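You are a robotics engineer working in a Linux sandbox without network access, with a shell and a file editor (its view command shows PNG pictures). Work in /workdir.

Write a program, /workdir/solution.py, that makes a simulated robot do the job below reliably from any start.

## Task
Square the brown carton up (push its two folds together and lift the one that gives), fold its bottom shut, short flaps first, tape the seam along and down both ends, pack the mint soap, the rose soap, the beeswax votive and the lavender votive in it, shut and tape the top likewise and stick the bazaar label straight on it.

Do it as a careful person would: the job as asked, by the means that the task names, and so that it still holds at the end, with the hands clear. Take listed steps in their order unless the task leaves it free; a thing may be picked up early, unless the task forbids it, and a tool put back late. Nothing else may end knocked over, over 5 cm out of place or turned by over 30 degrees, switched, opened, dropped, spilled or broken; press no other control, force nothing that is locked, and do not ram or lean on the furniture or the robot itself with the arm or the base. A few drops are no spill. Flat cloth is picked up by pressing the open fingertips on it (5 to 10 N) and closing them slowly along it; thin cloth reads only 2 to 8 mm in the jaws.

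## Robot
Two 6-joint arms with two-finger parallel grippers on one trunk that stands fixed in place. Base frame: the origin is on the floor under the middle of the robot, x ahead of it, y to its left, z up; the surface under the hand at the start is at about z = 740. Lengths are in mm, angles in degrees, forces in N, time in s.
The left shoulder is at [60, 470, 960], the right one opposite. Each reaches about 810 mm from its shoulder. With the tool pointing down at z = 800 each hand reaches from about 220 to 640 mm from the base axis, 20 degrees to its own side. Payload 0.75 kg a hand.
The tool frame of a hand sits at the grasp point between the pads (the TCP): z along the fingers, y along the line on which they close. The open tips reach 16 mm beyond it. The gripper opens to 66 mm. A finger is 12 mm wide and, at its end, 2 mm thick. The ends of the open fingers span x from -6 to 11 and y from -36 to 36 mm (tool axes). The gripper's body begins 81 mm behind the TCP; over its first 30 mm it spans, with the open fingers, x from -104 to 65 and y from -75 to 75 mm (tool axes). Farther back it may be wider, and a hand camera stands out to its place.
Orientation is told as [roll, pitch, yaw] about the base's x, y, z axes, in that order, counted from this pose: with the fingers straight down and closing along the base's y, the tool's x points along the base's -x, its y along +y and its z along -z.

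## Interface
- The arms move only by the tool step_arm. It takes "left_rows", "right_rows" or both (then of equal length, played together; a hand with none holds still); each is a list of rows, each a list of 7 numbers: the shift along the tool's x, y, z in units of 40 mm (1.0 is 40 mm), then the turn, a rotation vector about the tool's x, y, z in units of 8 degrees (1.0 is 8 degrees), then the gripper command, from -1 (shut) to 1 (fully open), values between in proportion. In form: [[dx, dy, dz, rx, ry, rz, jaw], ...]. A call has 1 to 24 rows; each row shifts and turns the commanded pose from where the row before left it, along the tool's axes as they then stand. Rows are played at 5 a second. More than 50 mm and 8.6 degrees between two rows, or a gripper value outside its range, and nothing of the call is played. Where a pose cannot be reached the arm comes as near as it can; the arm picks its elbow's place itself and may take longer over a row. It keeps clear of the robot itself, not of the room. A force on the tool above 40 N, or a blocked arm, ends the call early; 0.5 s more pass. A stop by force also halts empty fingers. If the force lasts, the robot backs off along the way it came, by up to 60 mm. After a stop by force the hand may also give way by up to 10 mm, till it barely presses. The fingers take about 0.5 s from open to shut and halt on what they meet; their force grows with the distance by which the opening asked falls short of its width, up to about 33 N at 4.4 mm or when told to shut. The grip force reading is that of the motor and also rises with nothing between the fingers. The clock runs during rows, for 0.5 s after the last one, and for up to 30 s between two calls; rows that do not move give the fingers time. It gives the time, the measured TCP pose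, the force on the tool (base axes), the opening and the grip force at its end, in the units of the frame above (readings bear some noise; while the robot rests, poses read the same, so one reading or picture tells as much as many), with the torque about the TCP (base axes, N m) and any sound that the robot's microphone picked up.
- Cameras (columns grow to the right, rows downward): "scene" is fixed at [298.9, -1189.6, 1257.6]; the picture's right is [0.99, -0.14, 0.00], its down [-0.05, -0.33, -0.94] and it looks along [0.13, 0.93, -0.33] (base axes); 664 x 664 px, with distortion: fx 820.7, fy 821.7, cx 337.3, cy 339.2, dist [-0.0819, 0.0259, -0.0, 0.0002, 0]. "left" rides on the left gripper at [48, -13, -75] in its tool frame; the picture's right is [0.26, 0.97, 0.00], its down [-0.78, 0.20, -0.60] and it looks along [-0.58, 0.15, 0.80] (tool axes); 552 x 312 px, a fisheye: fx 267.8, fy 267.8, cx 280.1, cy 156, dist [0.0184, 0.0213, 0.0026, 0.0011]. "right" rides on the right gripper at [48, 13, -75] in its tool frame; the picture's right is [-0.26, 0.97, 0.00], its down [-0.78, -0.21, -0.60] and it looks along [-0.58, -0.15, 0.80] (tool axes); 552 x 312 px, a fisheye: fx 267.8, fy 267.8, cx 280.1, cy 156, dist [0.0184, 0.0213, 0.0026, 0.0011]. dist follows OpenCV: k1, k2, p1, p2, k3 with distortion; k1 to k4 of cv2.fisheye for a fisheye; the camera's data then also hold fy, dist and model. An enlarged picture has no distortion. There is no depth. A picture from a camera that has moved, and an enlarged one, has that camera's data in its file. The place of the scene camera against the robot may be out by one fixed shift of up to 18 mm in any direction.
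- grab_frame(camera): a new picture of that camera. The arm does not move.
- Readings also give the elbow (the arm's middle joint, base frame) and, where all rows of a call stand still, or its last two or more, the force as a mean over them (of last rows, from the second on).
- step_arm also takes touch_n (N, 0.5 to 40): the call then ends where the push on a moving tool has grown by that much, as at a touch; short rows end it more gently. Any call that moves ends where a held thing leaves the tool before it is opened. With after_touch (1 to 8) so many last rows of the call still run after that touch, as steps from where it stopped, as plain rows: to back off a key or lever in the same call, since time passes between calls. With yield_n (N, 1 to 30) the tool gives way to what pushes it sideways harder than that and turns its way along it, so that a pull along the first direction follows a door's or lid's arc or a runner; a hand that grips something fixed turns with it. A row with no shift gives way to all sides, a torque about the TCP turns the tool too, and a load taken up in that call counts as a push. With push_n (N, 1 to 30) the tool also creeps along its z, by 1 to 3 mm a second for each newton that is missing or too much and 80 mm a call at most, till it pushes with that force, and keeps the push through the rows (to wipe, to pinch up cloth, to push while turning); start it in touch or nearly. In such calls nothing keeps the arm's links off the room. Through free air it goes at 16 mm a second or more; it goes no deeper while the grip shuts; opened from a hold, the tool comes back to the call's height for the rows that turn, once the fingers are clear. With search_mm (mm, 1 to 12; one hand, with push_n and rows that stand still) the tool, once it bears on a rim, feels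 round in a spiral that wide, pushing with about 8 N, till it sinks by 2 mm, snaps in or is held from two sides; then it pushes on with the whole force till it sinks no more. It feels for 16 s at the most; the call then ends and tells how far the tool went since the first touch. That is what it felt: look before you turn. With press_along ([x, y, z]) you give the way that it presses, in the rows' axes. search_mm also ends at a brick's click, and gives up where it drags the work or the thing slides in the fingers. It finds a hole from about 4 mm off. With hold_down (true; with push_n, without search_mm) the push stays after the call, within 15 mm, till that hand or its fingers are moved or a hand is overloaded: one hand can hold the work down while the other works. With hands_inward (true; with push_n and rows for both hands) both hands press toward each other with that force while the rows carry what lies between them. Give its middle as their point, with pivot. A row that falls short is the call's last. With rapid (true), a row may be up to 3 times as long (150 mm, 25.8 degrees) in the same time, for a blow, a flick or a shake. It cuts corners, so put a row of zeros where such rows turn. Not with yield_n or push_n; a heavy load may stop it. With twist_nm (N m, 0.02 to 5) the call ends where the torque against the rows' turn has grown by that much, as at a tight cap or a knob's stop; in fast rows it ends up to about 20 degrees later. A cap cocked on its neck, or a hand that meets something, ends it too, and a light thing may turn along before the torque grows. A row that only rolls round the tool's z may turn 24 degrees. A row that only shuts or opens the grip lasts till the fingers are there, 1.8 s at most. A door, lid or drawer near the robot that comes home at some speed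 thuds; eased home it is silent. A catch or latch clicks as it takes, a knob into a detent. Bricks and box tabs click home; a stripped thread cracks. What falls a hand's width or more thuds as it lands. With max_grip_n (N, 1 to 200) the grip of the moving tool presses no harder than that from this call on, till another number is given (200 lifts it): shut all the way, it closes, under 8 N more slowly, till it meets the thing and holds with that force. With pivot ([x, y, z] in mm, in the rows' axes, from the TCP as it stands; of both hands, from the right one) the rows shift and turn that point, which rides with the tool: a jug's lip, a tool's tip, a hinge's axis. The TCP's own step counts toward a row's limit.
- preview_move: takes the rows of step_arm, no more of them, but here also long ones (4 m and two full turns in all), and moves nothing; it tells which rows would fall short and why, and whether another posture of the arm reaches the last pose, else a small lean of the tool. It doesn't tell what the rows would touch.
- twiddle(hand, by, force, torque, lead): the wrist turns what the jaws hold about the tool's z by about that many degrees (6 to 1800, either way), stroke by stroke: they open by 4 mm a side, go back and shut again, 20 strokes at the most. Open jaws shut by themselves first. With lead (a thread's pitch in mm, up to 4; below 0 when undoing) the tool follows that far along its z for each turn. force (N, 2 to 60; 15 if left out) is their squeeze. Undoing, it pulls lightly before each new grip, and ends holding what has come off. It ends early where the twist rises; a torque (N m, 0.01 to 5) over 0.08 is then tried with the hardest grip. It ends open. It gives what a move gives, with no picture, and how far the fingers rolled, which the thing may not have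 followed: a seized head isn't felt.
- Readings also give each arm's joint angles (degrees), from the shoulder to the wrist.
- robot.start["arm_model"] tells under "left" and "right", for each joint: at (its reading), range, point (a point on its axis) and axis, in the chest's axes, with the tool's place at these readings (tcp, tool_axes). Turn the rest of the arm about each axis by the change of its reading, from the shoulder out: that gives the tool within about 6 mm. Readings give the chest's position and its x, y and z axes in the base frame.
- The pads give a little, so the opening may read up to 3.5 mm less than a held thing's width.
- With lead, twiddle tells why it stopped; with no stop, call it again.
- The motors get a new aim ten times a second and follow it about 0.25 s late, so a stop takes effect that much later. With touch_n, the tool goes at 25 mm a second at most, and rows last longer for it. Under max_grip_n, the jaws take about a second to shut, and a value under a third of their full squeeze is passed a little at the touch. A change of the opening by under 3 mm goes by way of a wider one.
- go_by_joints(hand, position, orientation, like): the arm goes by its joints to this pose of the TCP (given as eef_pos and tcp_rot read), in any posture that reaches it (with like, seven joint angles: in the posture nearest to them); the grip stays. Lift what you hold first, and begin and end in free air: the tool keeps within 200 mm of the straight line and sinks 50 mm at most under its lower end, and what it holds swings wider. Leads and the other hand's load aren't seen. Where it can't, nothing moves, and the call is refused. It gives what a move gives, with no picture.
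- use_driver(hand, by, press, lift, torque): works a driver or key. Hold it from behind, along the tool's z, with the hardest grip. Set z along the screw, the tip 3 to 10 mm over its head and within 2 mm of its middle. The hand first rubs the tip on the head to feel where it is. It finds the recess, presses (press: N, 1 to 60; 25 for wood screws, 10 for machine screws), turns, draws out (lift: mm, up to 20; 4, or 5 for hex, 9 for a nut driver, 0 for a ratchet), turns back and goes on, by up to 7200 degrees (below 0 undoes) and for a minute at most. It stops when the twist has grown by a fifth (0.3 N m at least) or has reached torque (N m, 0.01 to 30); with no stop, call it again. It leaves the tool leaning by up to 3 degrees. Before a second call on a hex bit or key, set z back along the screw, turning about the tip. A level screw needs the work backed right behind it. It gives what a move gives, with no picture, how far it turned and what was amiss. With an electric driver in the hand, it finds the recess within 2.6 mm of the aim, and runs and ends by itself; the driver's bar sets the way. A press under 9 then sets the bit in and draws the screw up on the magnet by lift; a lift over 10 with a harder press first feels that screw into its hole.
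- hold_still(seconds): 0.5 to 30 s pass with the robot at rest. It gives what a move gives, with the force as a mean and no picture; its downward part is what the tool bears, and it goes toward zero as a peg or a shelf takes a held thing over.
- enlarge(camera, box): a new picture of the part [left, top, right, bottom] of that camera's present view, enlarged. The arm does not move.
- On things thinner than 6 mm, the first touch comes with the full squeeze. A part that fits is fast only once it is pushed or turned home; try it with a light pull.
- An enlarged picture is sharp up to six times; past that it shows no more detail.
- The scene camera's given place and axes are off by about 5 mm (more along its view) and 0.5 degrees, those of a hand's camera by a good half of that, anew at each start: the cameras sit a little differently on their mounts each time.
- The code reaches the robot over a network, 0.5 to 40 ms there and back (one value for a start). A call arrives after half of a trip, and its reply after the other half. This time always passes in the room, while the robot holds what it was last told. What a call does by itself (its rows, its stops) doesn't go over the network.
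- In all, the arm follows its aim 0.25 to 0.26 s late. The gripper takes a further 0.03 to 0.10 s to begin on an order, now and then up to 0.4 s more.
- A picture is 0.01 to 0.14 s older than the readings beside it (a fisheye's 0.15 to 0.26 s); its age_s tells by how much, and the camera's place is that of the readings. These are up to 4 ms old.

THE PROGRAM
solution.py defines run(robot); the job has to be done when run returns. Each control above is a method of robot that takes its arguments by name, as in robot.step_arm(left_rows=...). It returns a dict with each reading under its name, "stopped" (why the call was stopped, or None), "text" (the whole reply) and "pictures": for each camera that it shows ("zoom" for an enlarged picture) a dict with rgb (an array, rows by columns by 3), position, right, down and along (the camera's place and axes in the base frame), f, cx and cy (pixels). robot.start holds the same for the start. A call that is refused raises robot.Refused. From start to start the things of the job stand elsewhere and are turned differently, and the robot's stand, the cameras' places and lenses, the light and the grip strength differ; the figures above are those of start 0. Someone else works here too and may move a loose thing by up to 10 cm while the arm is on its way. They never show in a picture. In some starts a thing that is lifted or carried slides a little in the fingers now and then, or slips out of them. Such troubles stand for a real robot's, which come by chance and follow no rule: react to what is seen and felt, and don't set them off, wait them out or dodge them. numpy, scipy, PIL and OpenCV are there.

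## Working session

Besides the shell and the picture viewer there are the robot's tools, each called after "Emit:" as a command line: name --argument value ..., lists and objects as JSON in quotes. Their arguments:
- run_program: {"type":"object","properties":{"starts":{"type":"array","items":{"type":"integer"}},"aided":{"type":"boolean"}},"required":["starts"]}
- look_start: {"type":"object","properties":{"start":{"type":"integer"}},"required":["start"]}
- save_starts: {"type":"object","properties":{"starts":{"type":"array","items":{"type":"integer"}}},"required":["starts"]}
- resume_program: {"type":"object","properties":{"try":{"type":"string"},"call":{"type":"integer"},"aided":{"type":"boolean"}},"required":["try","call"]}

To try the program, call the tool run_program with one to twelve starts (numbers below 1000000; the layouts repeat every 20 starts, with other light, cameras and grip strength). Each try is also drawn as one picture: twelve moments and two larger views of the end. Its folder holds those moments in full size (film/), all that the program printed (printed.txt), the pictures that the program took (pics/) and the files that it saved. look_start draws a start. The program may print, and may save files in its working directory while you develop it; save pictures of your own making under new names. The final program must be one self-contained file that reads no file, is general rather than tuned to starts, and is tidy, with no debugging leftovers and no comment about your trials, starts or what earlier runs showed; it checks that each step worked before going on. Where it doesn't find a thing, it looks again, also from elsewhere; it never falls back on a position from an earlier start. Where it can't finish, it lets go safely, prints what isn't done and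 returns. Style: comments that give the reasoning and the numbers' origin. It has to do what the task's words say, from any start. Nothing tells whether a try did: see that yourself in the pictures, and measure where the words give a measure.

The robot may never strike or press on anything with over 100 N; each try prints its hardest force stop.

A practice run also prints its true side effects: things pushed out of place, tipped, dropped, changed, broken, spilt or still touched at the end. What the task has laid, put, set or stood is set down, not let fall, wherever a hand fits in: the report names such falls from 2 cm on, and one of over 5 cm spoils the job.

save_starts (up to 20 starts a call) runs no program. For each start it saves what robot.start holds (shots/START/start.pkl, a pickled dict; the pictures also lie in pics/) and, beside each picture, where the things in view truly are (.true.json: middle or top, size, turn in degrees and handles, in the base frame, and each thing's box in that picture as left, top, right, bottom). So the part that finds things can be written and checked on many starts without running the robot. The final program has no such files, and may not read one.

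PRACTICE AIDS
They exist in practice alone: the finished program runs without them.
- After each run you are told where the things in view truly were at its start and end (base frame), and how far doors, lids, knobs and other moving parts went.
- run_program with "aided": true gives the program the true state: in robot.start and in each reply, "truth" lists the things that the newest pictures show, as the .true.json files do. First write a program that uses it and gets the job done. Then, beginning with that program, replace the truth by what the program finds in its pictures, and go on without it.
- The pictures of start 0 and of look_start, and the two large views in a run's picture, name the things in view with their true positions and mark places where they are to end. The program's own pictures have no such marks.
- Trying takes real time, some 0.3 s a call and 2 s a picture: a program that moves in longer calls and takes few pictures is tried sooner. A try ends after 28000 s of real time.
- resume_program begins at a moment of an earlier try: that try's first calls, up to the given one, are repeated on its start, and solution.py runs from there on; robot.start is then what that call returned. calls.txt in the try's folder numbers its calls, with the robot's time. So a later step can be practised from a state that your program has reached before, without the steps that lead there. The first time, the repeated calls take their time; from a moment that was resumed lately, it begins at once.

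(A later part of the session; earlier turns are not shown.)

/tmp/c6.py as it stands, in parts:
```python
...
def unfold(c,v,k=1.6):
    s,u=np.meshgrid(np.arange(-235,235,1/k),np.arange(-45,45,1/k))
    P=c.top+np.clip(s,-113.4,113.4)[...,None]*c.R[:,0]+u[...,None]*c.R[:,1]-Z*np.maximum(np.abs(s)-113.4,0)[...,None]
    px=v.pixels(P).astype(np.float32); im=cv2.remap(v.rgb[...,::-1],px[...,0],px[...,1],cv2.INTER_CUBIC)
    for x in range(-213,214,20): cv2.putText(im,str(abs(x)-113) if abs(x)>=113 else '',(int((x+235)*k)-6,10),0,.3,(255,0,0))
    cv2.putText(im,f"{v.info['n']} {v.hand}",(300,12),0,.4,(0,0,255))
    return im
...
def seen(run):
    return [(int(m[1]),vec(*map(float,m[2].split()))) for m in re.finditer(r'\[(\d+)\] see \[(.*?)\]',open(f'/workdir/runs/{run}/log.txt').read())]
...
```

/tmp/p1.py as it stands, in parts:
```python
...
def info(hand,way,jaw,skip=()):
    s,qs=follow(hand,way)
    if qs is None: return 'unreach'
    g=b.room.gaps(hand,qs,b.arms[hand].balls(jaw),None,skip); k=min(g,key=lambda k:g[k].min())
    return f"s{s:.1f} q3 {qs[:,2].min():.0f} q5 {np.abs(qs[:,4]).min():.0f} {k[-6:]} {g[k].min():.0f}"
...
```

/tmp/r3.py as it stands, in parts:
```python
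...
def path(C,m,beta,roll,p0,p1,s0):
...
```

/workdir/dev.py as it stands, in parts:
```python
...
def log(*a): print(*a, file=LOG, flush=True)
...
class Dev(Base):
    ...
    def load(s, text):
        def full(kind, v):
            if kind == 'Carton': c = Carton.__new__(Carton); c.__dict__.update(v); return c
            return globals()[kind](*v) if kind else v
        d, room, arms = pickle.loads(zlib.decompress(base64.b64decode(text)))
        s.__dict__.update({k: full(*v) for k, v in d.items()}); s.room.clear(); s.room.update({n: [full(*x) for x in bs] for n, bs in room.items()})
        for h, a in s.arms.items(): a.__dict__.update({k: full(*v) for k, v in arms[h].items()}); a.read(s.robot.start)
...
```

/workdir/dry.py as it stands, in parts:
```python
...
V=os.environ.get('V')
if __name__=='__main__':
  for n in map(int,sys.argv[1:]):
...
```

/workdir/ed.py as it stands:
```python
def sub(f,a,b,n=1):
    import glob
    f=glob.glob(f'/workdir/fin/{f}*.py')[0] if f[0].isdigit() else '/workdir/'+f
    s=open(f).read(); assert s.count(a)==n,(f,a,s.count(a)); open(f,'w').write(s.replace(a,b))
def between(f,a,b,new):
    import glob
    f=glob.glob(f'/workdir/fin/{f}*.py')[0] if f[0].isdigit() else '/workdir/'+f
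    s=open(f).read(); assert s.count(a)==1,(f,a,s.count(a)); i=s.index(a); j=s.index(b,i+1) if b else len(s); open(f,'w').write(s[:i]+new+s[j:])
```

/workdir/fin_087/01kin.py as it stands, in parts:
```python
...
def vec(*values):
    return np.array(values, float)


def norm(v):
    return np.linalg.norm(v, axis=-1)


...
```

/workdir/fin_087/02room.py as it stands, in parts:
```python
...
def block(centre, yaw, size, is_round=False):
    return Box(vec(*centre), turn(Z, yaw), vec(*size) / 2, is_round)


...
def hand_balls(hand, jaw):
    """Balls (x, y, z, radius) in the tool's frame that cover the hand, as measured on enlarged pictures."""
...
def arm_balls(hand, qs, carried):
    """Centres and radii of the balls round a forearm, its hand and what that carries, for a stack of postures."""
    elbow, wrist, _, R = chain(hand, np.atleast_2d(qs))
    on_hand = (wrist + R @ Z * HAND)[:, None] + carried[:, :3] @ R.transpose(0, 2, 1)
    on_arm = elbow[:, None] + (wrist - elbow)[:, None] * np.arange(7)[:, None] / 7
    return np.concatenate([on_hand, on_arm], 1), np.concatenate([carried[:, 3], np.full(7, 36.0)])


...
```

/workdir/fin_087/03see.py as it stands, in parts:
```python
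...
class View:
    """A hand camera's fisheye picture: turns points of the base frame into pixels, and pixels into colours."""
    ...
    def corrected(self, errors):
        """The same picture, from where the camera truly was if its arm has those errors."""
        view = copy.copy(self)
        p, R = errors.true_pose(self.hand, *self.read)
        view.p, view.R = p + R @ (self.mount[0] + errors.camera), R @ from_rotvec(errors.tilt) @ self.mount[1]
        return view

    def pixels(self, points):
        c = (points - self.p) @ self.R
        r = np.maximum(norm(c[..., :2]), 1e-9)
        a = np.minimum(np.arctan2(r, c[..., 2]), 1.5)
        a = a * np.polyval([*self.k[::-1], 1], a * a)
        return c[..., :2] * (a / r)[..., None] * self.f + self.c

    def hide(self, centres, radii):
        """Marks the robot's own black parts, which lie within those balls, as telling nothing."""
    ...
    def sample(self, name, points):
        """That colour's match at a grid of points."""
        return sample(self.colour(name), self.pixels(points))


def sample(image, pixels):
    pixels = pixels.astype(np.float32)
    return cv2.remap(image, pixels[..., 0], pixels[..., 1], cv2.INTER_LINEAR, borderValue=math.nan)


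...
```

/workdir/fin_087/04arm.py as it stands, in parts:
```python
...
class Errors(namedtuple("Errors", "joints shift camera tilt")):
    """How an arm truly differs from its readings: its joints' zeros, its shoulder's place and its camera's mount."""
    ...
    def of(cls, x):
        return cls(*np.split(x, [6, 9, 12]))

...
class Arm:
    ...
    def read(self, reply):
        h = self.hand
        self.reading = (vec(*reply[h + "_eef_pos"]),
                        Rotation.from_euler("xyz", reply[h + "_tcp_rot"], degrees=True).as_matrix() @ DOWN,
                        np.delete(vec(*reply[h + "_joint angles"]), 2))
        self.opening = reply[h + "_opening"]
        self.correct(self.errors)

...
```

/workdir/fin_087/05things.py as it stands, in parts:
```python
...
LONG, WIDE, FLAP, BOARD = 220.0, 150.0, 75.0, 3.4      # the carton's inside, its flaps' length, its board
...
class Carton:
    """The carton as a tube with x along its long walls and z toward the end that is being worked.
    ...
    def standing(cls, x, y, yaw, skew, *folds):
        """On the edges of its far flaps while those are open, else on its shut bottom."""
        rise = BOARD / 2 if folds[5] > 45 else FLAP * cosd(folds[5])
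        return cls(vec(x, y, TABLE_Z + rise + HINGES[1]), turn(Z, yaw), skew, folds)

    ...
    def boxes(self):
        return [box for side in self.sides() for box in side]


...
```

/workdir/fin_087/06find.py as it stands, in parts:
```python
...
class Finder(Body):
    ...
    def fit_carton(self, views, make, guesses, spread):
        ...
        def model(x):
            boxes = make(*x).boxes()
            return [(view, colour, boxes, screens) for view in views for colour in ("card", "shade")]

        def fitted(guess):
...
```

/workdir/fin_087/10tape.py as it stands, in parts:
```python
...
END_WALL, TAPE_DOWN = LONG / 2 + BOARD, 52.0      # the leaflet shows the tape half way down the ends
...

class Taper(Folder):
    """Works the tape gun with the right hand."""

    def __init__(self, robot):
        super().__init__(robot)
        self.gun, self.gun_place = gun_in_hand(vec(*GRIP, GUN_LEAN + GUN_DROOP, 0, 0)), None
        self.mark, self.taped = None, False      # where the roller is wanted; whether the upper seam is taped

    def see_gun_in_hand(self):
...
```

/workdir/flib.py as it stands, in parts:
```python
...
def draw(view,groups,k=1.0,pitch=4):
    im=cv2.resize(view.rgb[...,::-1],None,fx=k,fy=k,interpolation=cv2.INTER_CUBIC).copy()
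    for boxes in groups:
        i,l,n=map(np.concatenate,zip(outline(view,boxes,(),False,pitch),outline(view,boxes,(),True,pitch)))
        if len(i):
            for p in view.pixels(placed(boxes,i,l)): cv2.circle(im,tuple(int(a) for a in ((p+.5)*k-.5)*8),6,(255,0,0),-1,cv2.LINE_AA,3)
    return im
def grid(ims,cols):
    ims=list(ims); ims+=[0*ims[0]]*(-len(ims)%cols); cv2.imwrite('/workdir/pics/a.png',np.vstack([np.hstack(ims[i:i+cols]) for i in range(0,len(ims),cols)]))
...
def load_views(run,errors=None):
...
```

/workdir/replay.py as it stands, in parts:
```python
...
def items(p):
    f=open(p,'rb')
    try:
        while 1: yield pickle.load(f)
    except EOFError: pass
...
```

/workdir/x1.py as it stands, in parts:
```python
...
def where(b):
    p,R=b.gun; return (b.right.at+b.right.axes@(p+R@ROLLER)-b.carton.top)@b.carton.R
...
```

```bash
cd /workdir && cat > /tmp/d6.py <<'E'
import sys; sys.path.insert(0,'/tmp'); from c6 import *
out=[]
for s in (0,2,4,5,7,9,12,14,18):
    run=f'087_start{s}'; L=open(f'/workdir/runs/{run}/log.txt').read(); V=load_views(run); S=seen(run)
    for m in re.finditer(r'\[(\d+)\] lay_strip (True|False)',L):
        n,x=next((n,x) for n,x in S if n>int(m[1])); v=[v for v in V if v.info['n']==n][0]; vl=[v for v in V if v.info['n']<=n and v.hand=='left'][-1]
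        up=v.info['stage'].endswith('top'); v.maps={}; vl.maps={}
        out.append((s,n,up,x,v.info,vl.info))
pickle.dump(out,open('/tmp/taped.pkl','wb'))
E
python3 /tmp/d6.py; cat > /tmp/d7.py <<'E'
import sys; sys.path.insert(0,'/tmp'); from c6 import *
def mk(d):
    h=d['hand']; rd,op,er=d['arms'][h]; E={k:Errors.of(a[2]) for k,a in d['arms'].items()}
    v=View(d['pic'],h,*rd).corrected(E[h])
    for k,(r,o,_) in d['arms'].items():
        pts,rad=arm_balls(k,r[2]+E[k].joints,hand_balls(k,o)); v.hide(pts[0],rad)
    v.info=d; return v
D=[(s,n,up,Carton.standing(*x,*[90*up]*4),mk(a),mk(b)) for s,n,up,x,a,b in pickle.load(open('/tmp/taped.pkl','rb'))]
if __name__=='__main__':
    ims=[]
    for s,n,up,c,v,vl in D:
        a,b=unfold(c,v,.9),unfold(c,vl,.9); im=np.hstack([a[:,20:320],b[:,250:410]]); cv2.putText(im,f'{s}:{n}',(3,76),0,.45,(0,0,255)); ims.append(im)
    grid(ims,3)
E
python3 /tmp/d7.py
```

```text
(no output)
```

View /workdir/pics/a.png

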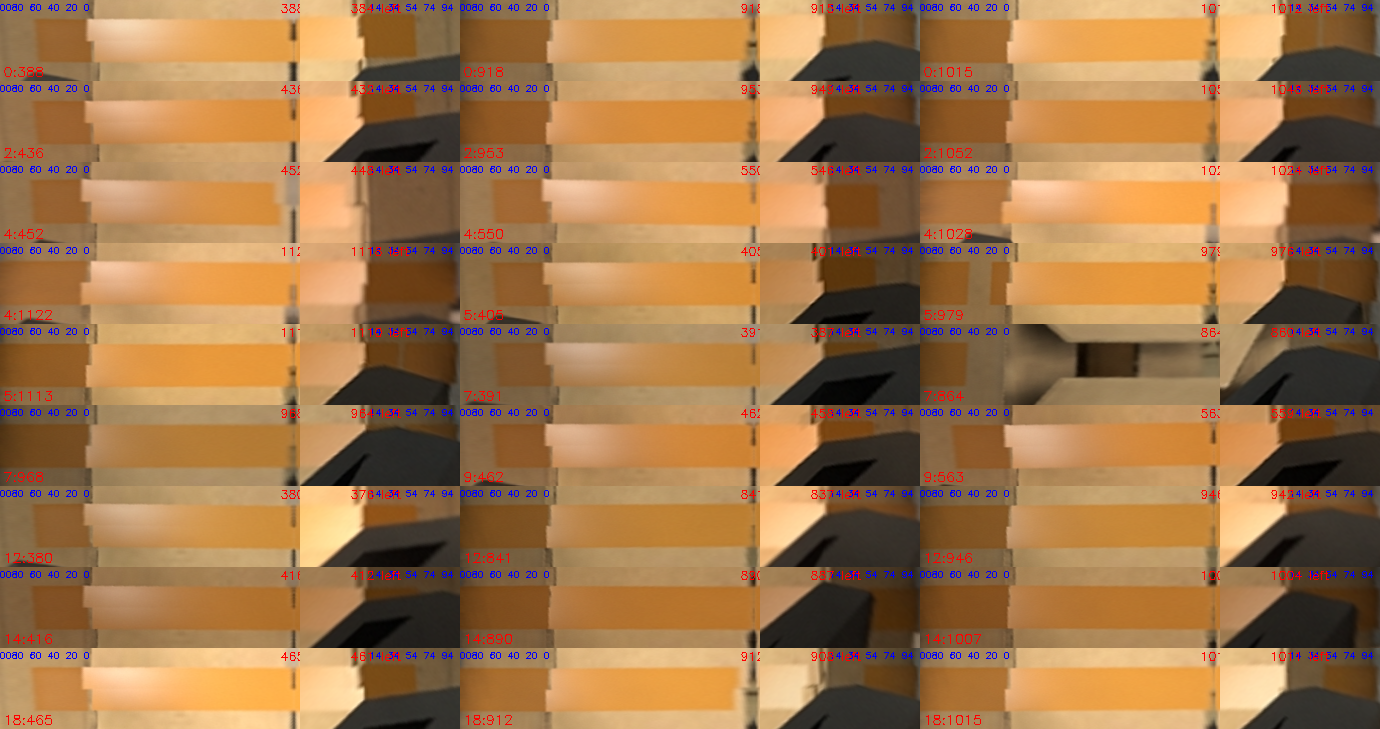

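```bash
cd /workdir && cat > /tmp/d8.py <<'E'
import sys; sys.path.insert(0,'/tmp'); from d7 import *
ST=np.r_[-163,-143,-123,np.arange(-100,101,20),123,143,163]
def contrast(c,view):
    s,u=np.meshgrid(ST[:,None]+np.arange(-4,5,2),vec(-40,-36,-32,-17,-13,-9,9,13,17,32,36,40),indexing='ij')
    P=c.top+np.clip(s,-113.4,113.4)[...,None]*c.R[:,0]+u[...,None]*c.R[:,1]-Z*np.maximum(np.abs(s)-113.4,0)[...,None]
    px=view.pixels(P); im=np.log(view.rgb.astype(np.float32)+10); im[view.blind]=np.nan
    v=cv2.remap(im,*px.astype(np.float32).transpose(2,0,1),cv2.INTER_LINEAR,borderValue=(np.nan,)*3).reshape(len(ST),5,4,3,3).transpose(0,2,1,3,4).reshape(len(ST),4,15,3)
    v=np.median(v,2); d=(v[:,1]+v[:,2]-v[:,0]-v[:,3])/2
    return d
for s,n,up,c,v,vl in D:
    d=contrast(c,v); e=contrast(c,vl)
    f=lambda d:norm(d-d.mean(1,keepdims=True))*100
    print(f'{s:2}:{n:4}',' '.join(f'{x:3.0f}' for x in f(d)[:14]),'|',' '.join(f'{x:3.0f}' for x in f(e)[10:]))
E
python3 /tmp/d8.py 2>/dev/null
```

```text
 0: 388 nan nan  36   4   8   6   3  12  19  28  34  38  40  46 |  22  19  12 nan nan nan nan
 0: 918  43  40  43   8  19  28  34  39  42  44  45  46  45  48 |  13   8 nan nan nan nan nan
 0:1015  43  40  43   7  18  28  34  38  42  43  44  45  45  47 |  14   9   5 nan nan nan nan
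 2: 436  30  28  31   5   4   4   8  18  25  33  38  42  44  48 |  15  10 nan nan nan nan nan
 2: 953  43  40  42  11  23  31  37  41  45  46  47  48  48  50 |  10   4 nan nan nan nan nan
 2:1052  42  40  42  12  23  32  37  42  45  46  47  48  48  49 |  11   6 nan nan nan nan nan
 4: 452  32  30  23   5   7   5   7  17  25  33  39  42  45   6 |  16  13   6   1   0 nan nan
 4: 550  31  30  26   5   8   5   8  18  26  34  39  43  44  48 |  17  13   7   3  58  59 nan
 4:1028 nan nan nan   5   5   5   8  18  28  35  39  43  45  49 |  10   4   3   6  53 nan nan
 4:1122  31  31  26   5   5   5  13  24  32  38  41  44  46  50 |  11   5   1   4 nan nan nan
 5: 405 nan nan  31   4   6   5   6  14  22  31  36  41  43  47 |  19  14 nan nan nan nan nan
 5: 979  40   0  43  11  22  31  37  41  45  46  47  47  48  49 |  16  10 nan nan nan nan nan
 5:1113  42  39  42  12  24  32  37  41  45  46  46  47  48  51 |  13   8 nan nan nan nan nan
 7: 391  30  29  33   5   4   4   9  17  25  32  37  41  42  46 |  24 nan nan nan nan nan nan
 7: 864  30   1   1   2   1   1   2  19  19  18   2   2   2   2 | nan nan nan nan nan nan nan
 7: 968  43  40  41  10  21  30  35  39  43  45  46  45  46  48 |  16 nan nan nan nan nan nan
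 9: 462  35  32  34   9  11   9   4  13  22  31  38  41  44  48 |  20 nan nan nan nan nan nan
 9: 563  35  33  34  11  13   9   5  14  23  31  38  42  44  49 |  21  16 nan nan nan nan nan
12: 380  29  27  31   6   4   4   6  15  22  30  37  41  43  47 |   7   3 nan nan nan nan nan
12: 841  44  41  42  10  21  30  36  41  44  46  46  47  48  51 |   1 nan nan nan nan nan nan
12: 946  42  40  42   7  20  29  35  41  44  46  47  47  48  50 |   1 nan nan nan nan nan nan
14: 416  33  33  34   4   4   4   9  18  26  33  38  43  44  48 |  16 nan nan nan nan nan nan
14: 890  43  41  44  17  27  35  39  43  45  47  48  47  48  50 | nan nan nan nan nan nan nan
14:1007  44  42  44  16  27  34  38  43  45  47  47  48  48  50 |  10 nan nan nan nan nan nan
18: 465  30  28  25   6   3   3   8  18  26  32  38  43  44  49 |   6   1   5 nan nan nan nan
18: 912  40  38  40  13  25  34  39  43  46  48  48  49  50   5 |   5   9 nan nan nan nan nan
18:1015  40  38  40  13  25  34  40  43  46  48  48  48  49  51 |   4   8 nan nan nan nan nan
```

```bash
cd /workdir && cat > /tmp/d9.py <<'E'
import sys; sys.path.insert(0,'/tmp'); from d7 import *
ims=[]
for s,n,up,c,v,vl in D:
    if (s,n) in ((0,918),(5,979),(2,953)): ims+=[draw(w,[c.boxes()],1.0,5)[:,60:500] for w in (v,vl)]
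grid([ims[i] for i in (0,2,4,1,3,5)],3)
E
python3 /tmp/d9.py; for s in 0 2 4 5 7 12 14 18; do grep -A3 "lay_strip False" runs/087_start$s/log.txt | grep see | awk '{printf "%s/%s ", $(NF-1), $NF}'; echo; done
```

```text
0.62/132 0.59/176 0.78/186 0.63/138 0.59/175 0.63/191 
0.78/159 0.76/104 0.74/161 0.71/98 
0.67/153 0.87/239 0.86/104 0.74/157 0.7/79 0.69/140 0.73/79 
0.81/150 0.69/112 0.59/187 0.81/153 0.68/92 
0.75/269 0.84/127 0.58/177 0.75/198 0.72/83 
0.59/159 0.78/202 0.68/95 0.61/158 0.81/213 0.69/94 
0.75/170 0.71/197 0.62/174 0.82/216 0.57/102 
0.76/156 0.69/92 0.62/162 0.83/206 0.58/82 
```

View /workdir/pics/a.png

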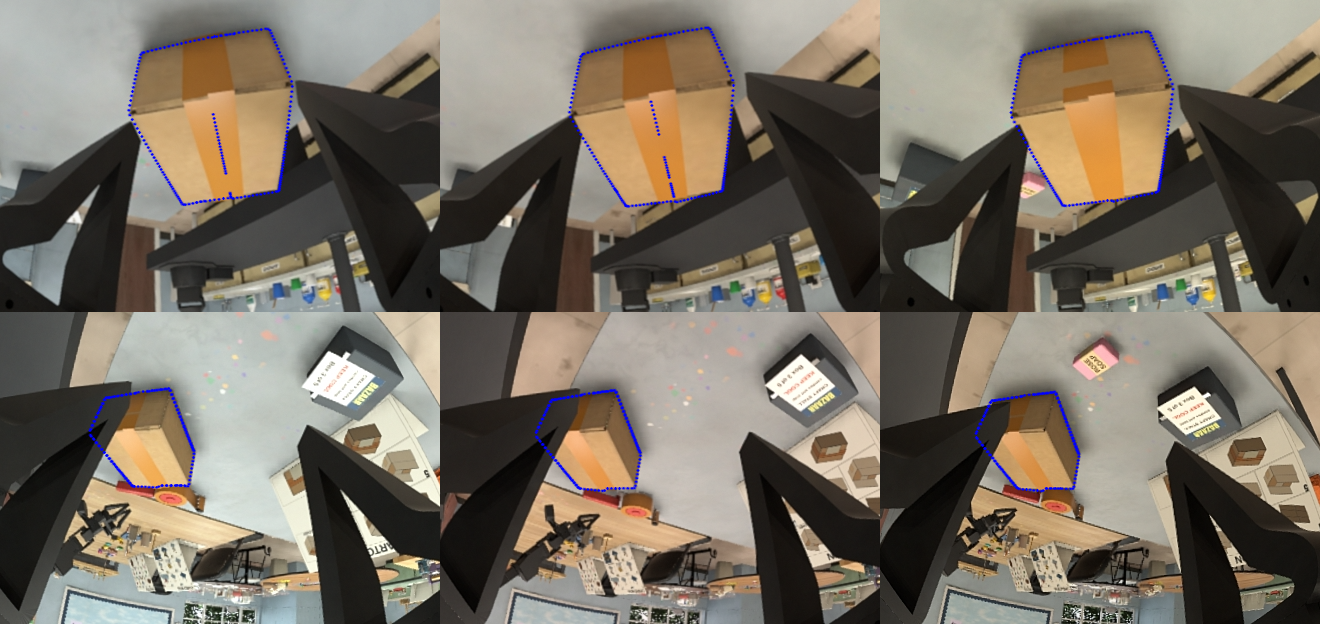

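```bash
cd /workdir && cat > /tmp/e1.py <<'E'
from ed import *
sub('06','''            boxes = make(*x).boxes()
            return [(view, colour, boxes, screens) for view in views for colour in ("card", "shade")]
''','''            c = make(*x)
            tape = [block(c.top + Z * 3, c.yaw, (LONG, 30, 1))] * bool(min(c.folds[[1, 3]]) > 78)      # it may hide the seam
            return [(view, colour, c.boxes(), screens + tape) for view in views for colour in ("card", "shade")]
''')
sub('10','''class Taper(Folder):''','''def tape_contrast(view, c):
    """By what share the colour along the strip differs from the card's on both sides; NaN where it is not seen.

    Bare card gives under 0.04. Tape gives 0.3, and in glare, which bleaches it to the card's hue, still 0.1.
    """
    marks = np.r_[np.arange(-TAPE_DOWN, -7, 3) - END_WALL, np.arange(-105, 106, 3), np.arange(7, TAPE_DOWN + 1, 3) + END_WALL]
    along, down = np.clip(marks, -END_WALL, END_WALL), np.maximum(np.abs(marks) - END_WALL, 0)
    middles = c.top + np.outer(along, c.R[:, 0]) - np.outer(down, Z)
    across = np.add.outer((-36, -13, 13, 36), np.arange(-4, 5))      # the tape is 48 wide, and the seam is left out
    pixels = view.pixels(middles[:, None] + np.outer(across, c.R[:, 1]))
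    colours = [sample(np.where(view.blind, np.nan, np.log(channel + 10)), pixels) for channel in cv2.split(np.float32(view.rgb))]
    bands = np.median(np.reshape(colours, (3, len(marks), *across.shape)), -1)
    facing = (down == 0) | (np.sign(along) * ((view.p - middles) @ c.R[:, 0]) > 60)
    return np.where(facing, norm((bands @ vec(-0.5, 0.5, 0.5, -0.5)).T), np.nan)


class Taper(Folder):''')
E
PYTHONPATH=. python3 /tmp/e1.py; cat > /tmp/d8.py <<'E'
import sys; sys.path.insert(0,'/tmp'); from d7 import *
for s,n,up,c,v,vl in D:
    d=tape_contrast(v,c)*100; e=tape_contrast(vl,c)*100; m=np.fmax(d,e)
    f=lambda a:f'{np.nanmin(a):3.0f}/{np.isnan(a).sum():2}'
    print(f'{s:2}:{n:4} near',f(d[:15]),'top right',f(d[15:86]),'both',f(m[15:86]),'far',f(e[86:]), '' if np.nanmin(m)>8 else ' '.join(f'{x:.0f}' for x in m[m<=12]))
E
python3 /tmp/d8.py 2>/dev/null
```

```text
 0: 388 near  44/ 8 top right  11/ 0 both  33/ 0 far nan/16 
 0: 918 near  53/ 0 top right  12/ 0 both  43/ 0 far nan/16 
 0:1015 near  53/ 0 top right  12/ 0 both  43/ 0 far nan/16 
 2: 436 near  39/ 0 top right  13/ 0 both  28/ 0 far nan/16 
 2: 953 near  52/ 0 top right  13/ 0 both  42/ 0 far nan/16 
 2:1052 near  53/ 0 top right  13/ 0 both  43/ 0 far nan/16 
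 4: 452 near  25/ 0 top right   2/ 0 both   4/ 0 far   1/ 7 11 5 4 2 2 2 1 2 3 1 1 2
 4: 550 near  34/ 0 top right  13/ 0 both  29/ 0 far  75/ 3 
 4:1028 near  38/14 top right  11/ 0 both  23/ 0 far  73/ 8 
 4:1122 near  28/ 0 top right  11/ 0 both  22/ 0 far  86/15 
 5: 405 near  36/ 8 top right  13/ 0 both  30/ 0 far nan/16 
 5: 979 near   1/ 0 top right  13/ 0 both  25/ 0 far nan/16 7 2 2 4 1 1 1
 5:1113 near  54/ 0 top right  12/ 0 both  27/ 0 far nan/16 
 7: 391 near  38/ 0 top right  14/ 0 both  35/ 0 far nan/16 
 7: 864 near   0/ 0 top right  11/ 0 both  39/ 0 far nan/16 11 0 1 1 1 3 2 1 2 1 0 1 1
 7: 968 near  52/ 0 top right  12/ 0 both  25/ 0 far nan/16 
 9: 462 near  43/ 0 top right  13/ 0 both  31/ 0 far nan/16 
 9: 563 near  45/ 0 top right  13/ 0 both  31/ 0 far nan/16 
12: 380 near  36/ 0 top right  11/ 0 both  25/ 0 far nan/16 
12: 841 near  52/ 0 top right  13/ 0 both  36/ 0 far nan/16 
12: 946 near  52/ 0 top right  12/ 0 both  34/ 0 far nan/16 
14: 416 near  44/ 0 top right  13/ 0 both  27/ 0 far nan/16 
14: 890 near  54/ 0 top right  16/ 0 both  29/ 0 far nan/16 
14:1007 near  55/ 0 top right  15/ 0 both  29/ 0 far nan/16 
18: 465 near  35/ 0 top right  10/ 0 both  23/ 0 far nan/16 
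18: 912 near  52/ 0 top right   4/ 0 both   4/ 0 far nan/16 9 4 8
18:1015 near  52/ 0 top right  13/ 0 both  33/ 0 far nan/16 
```

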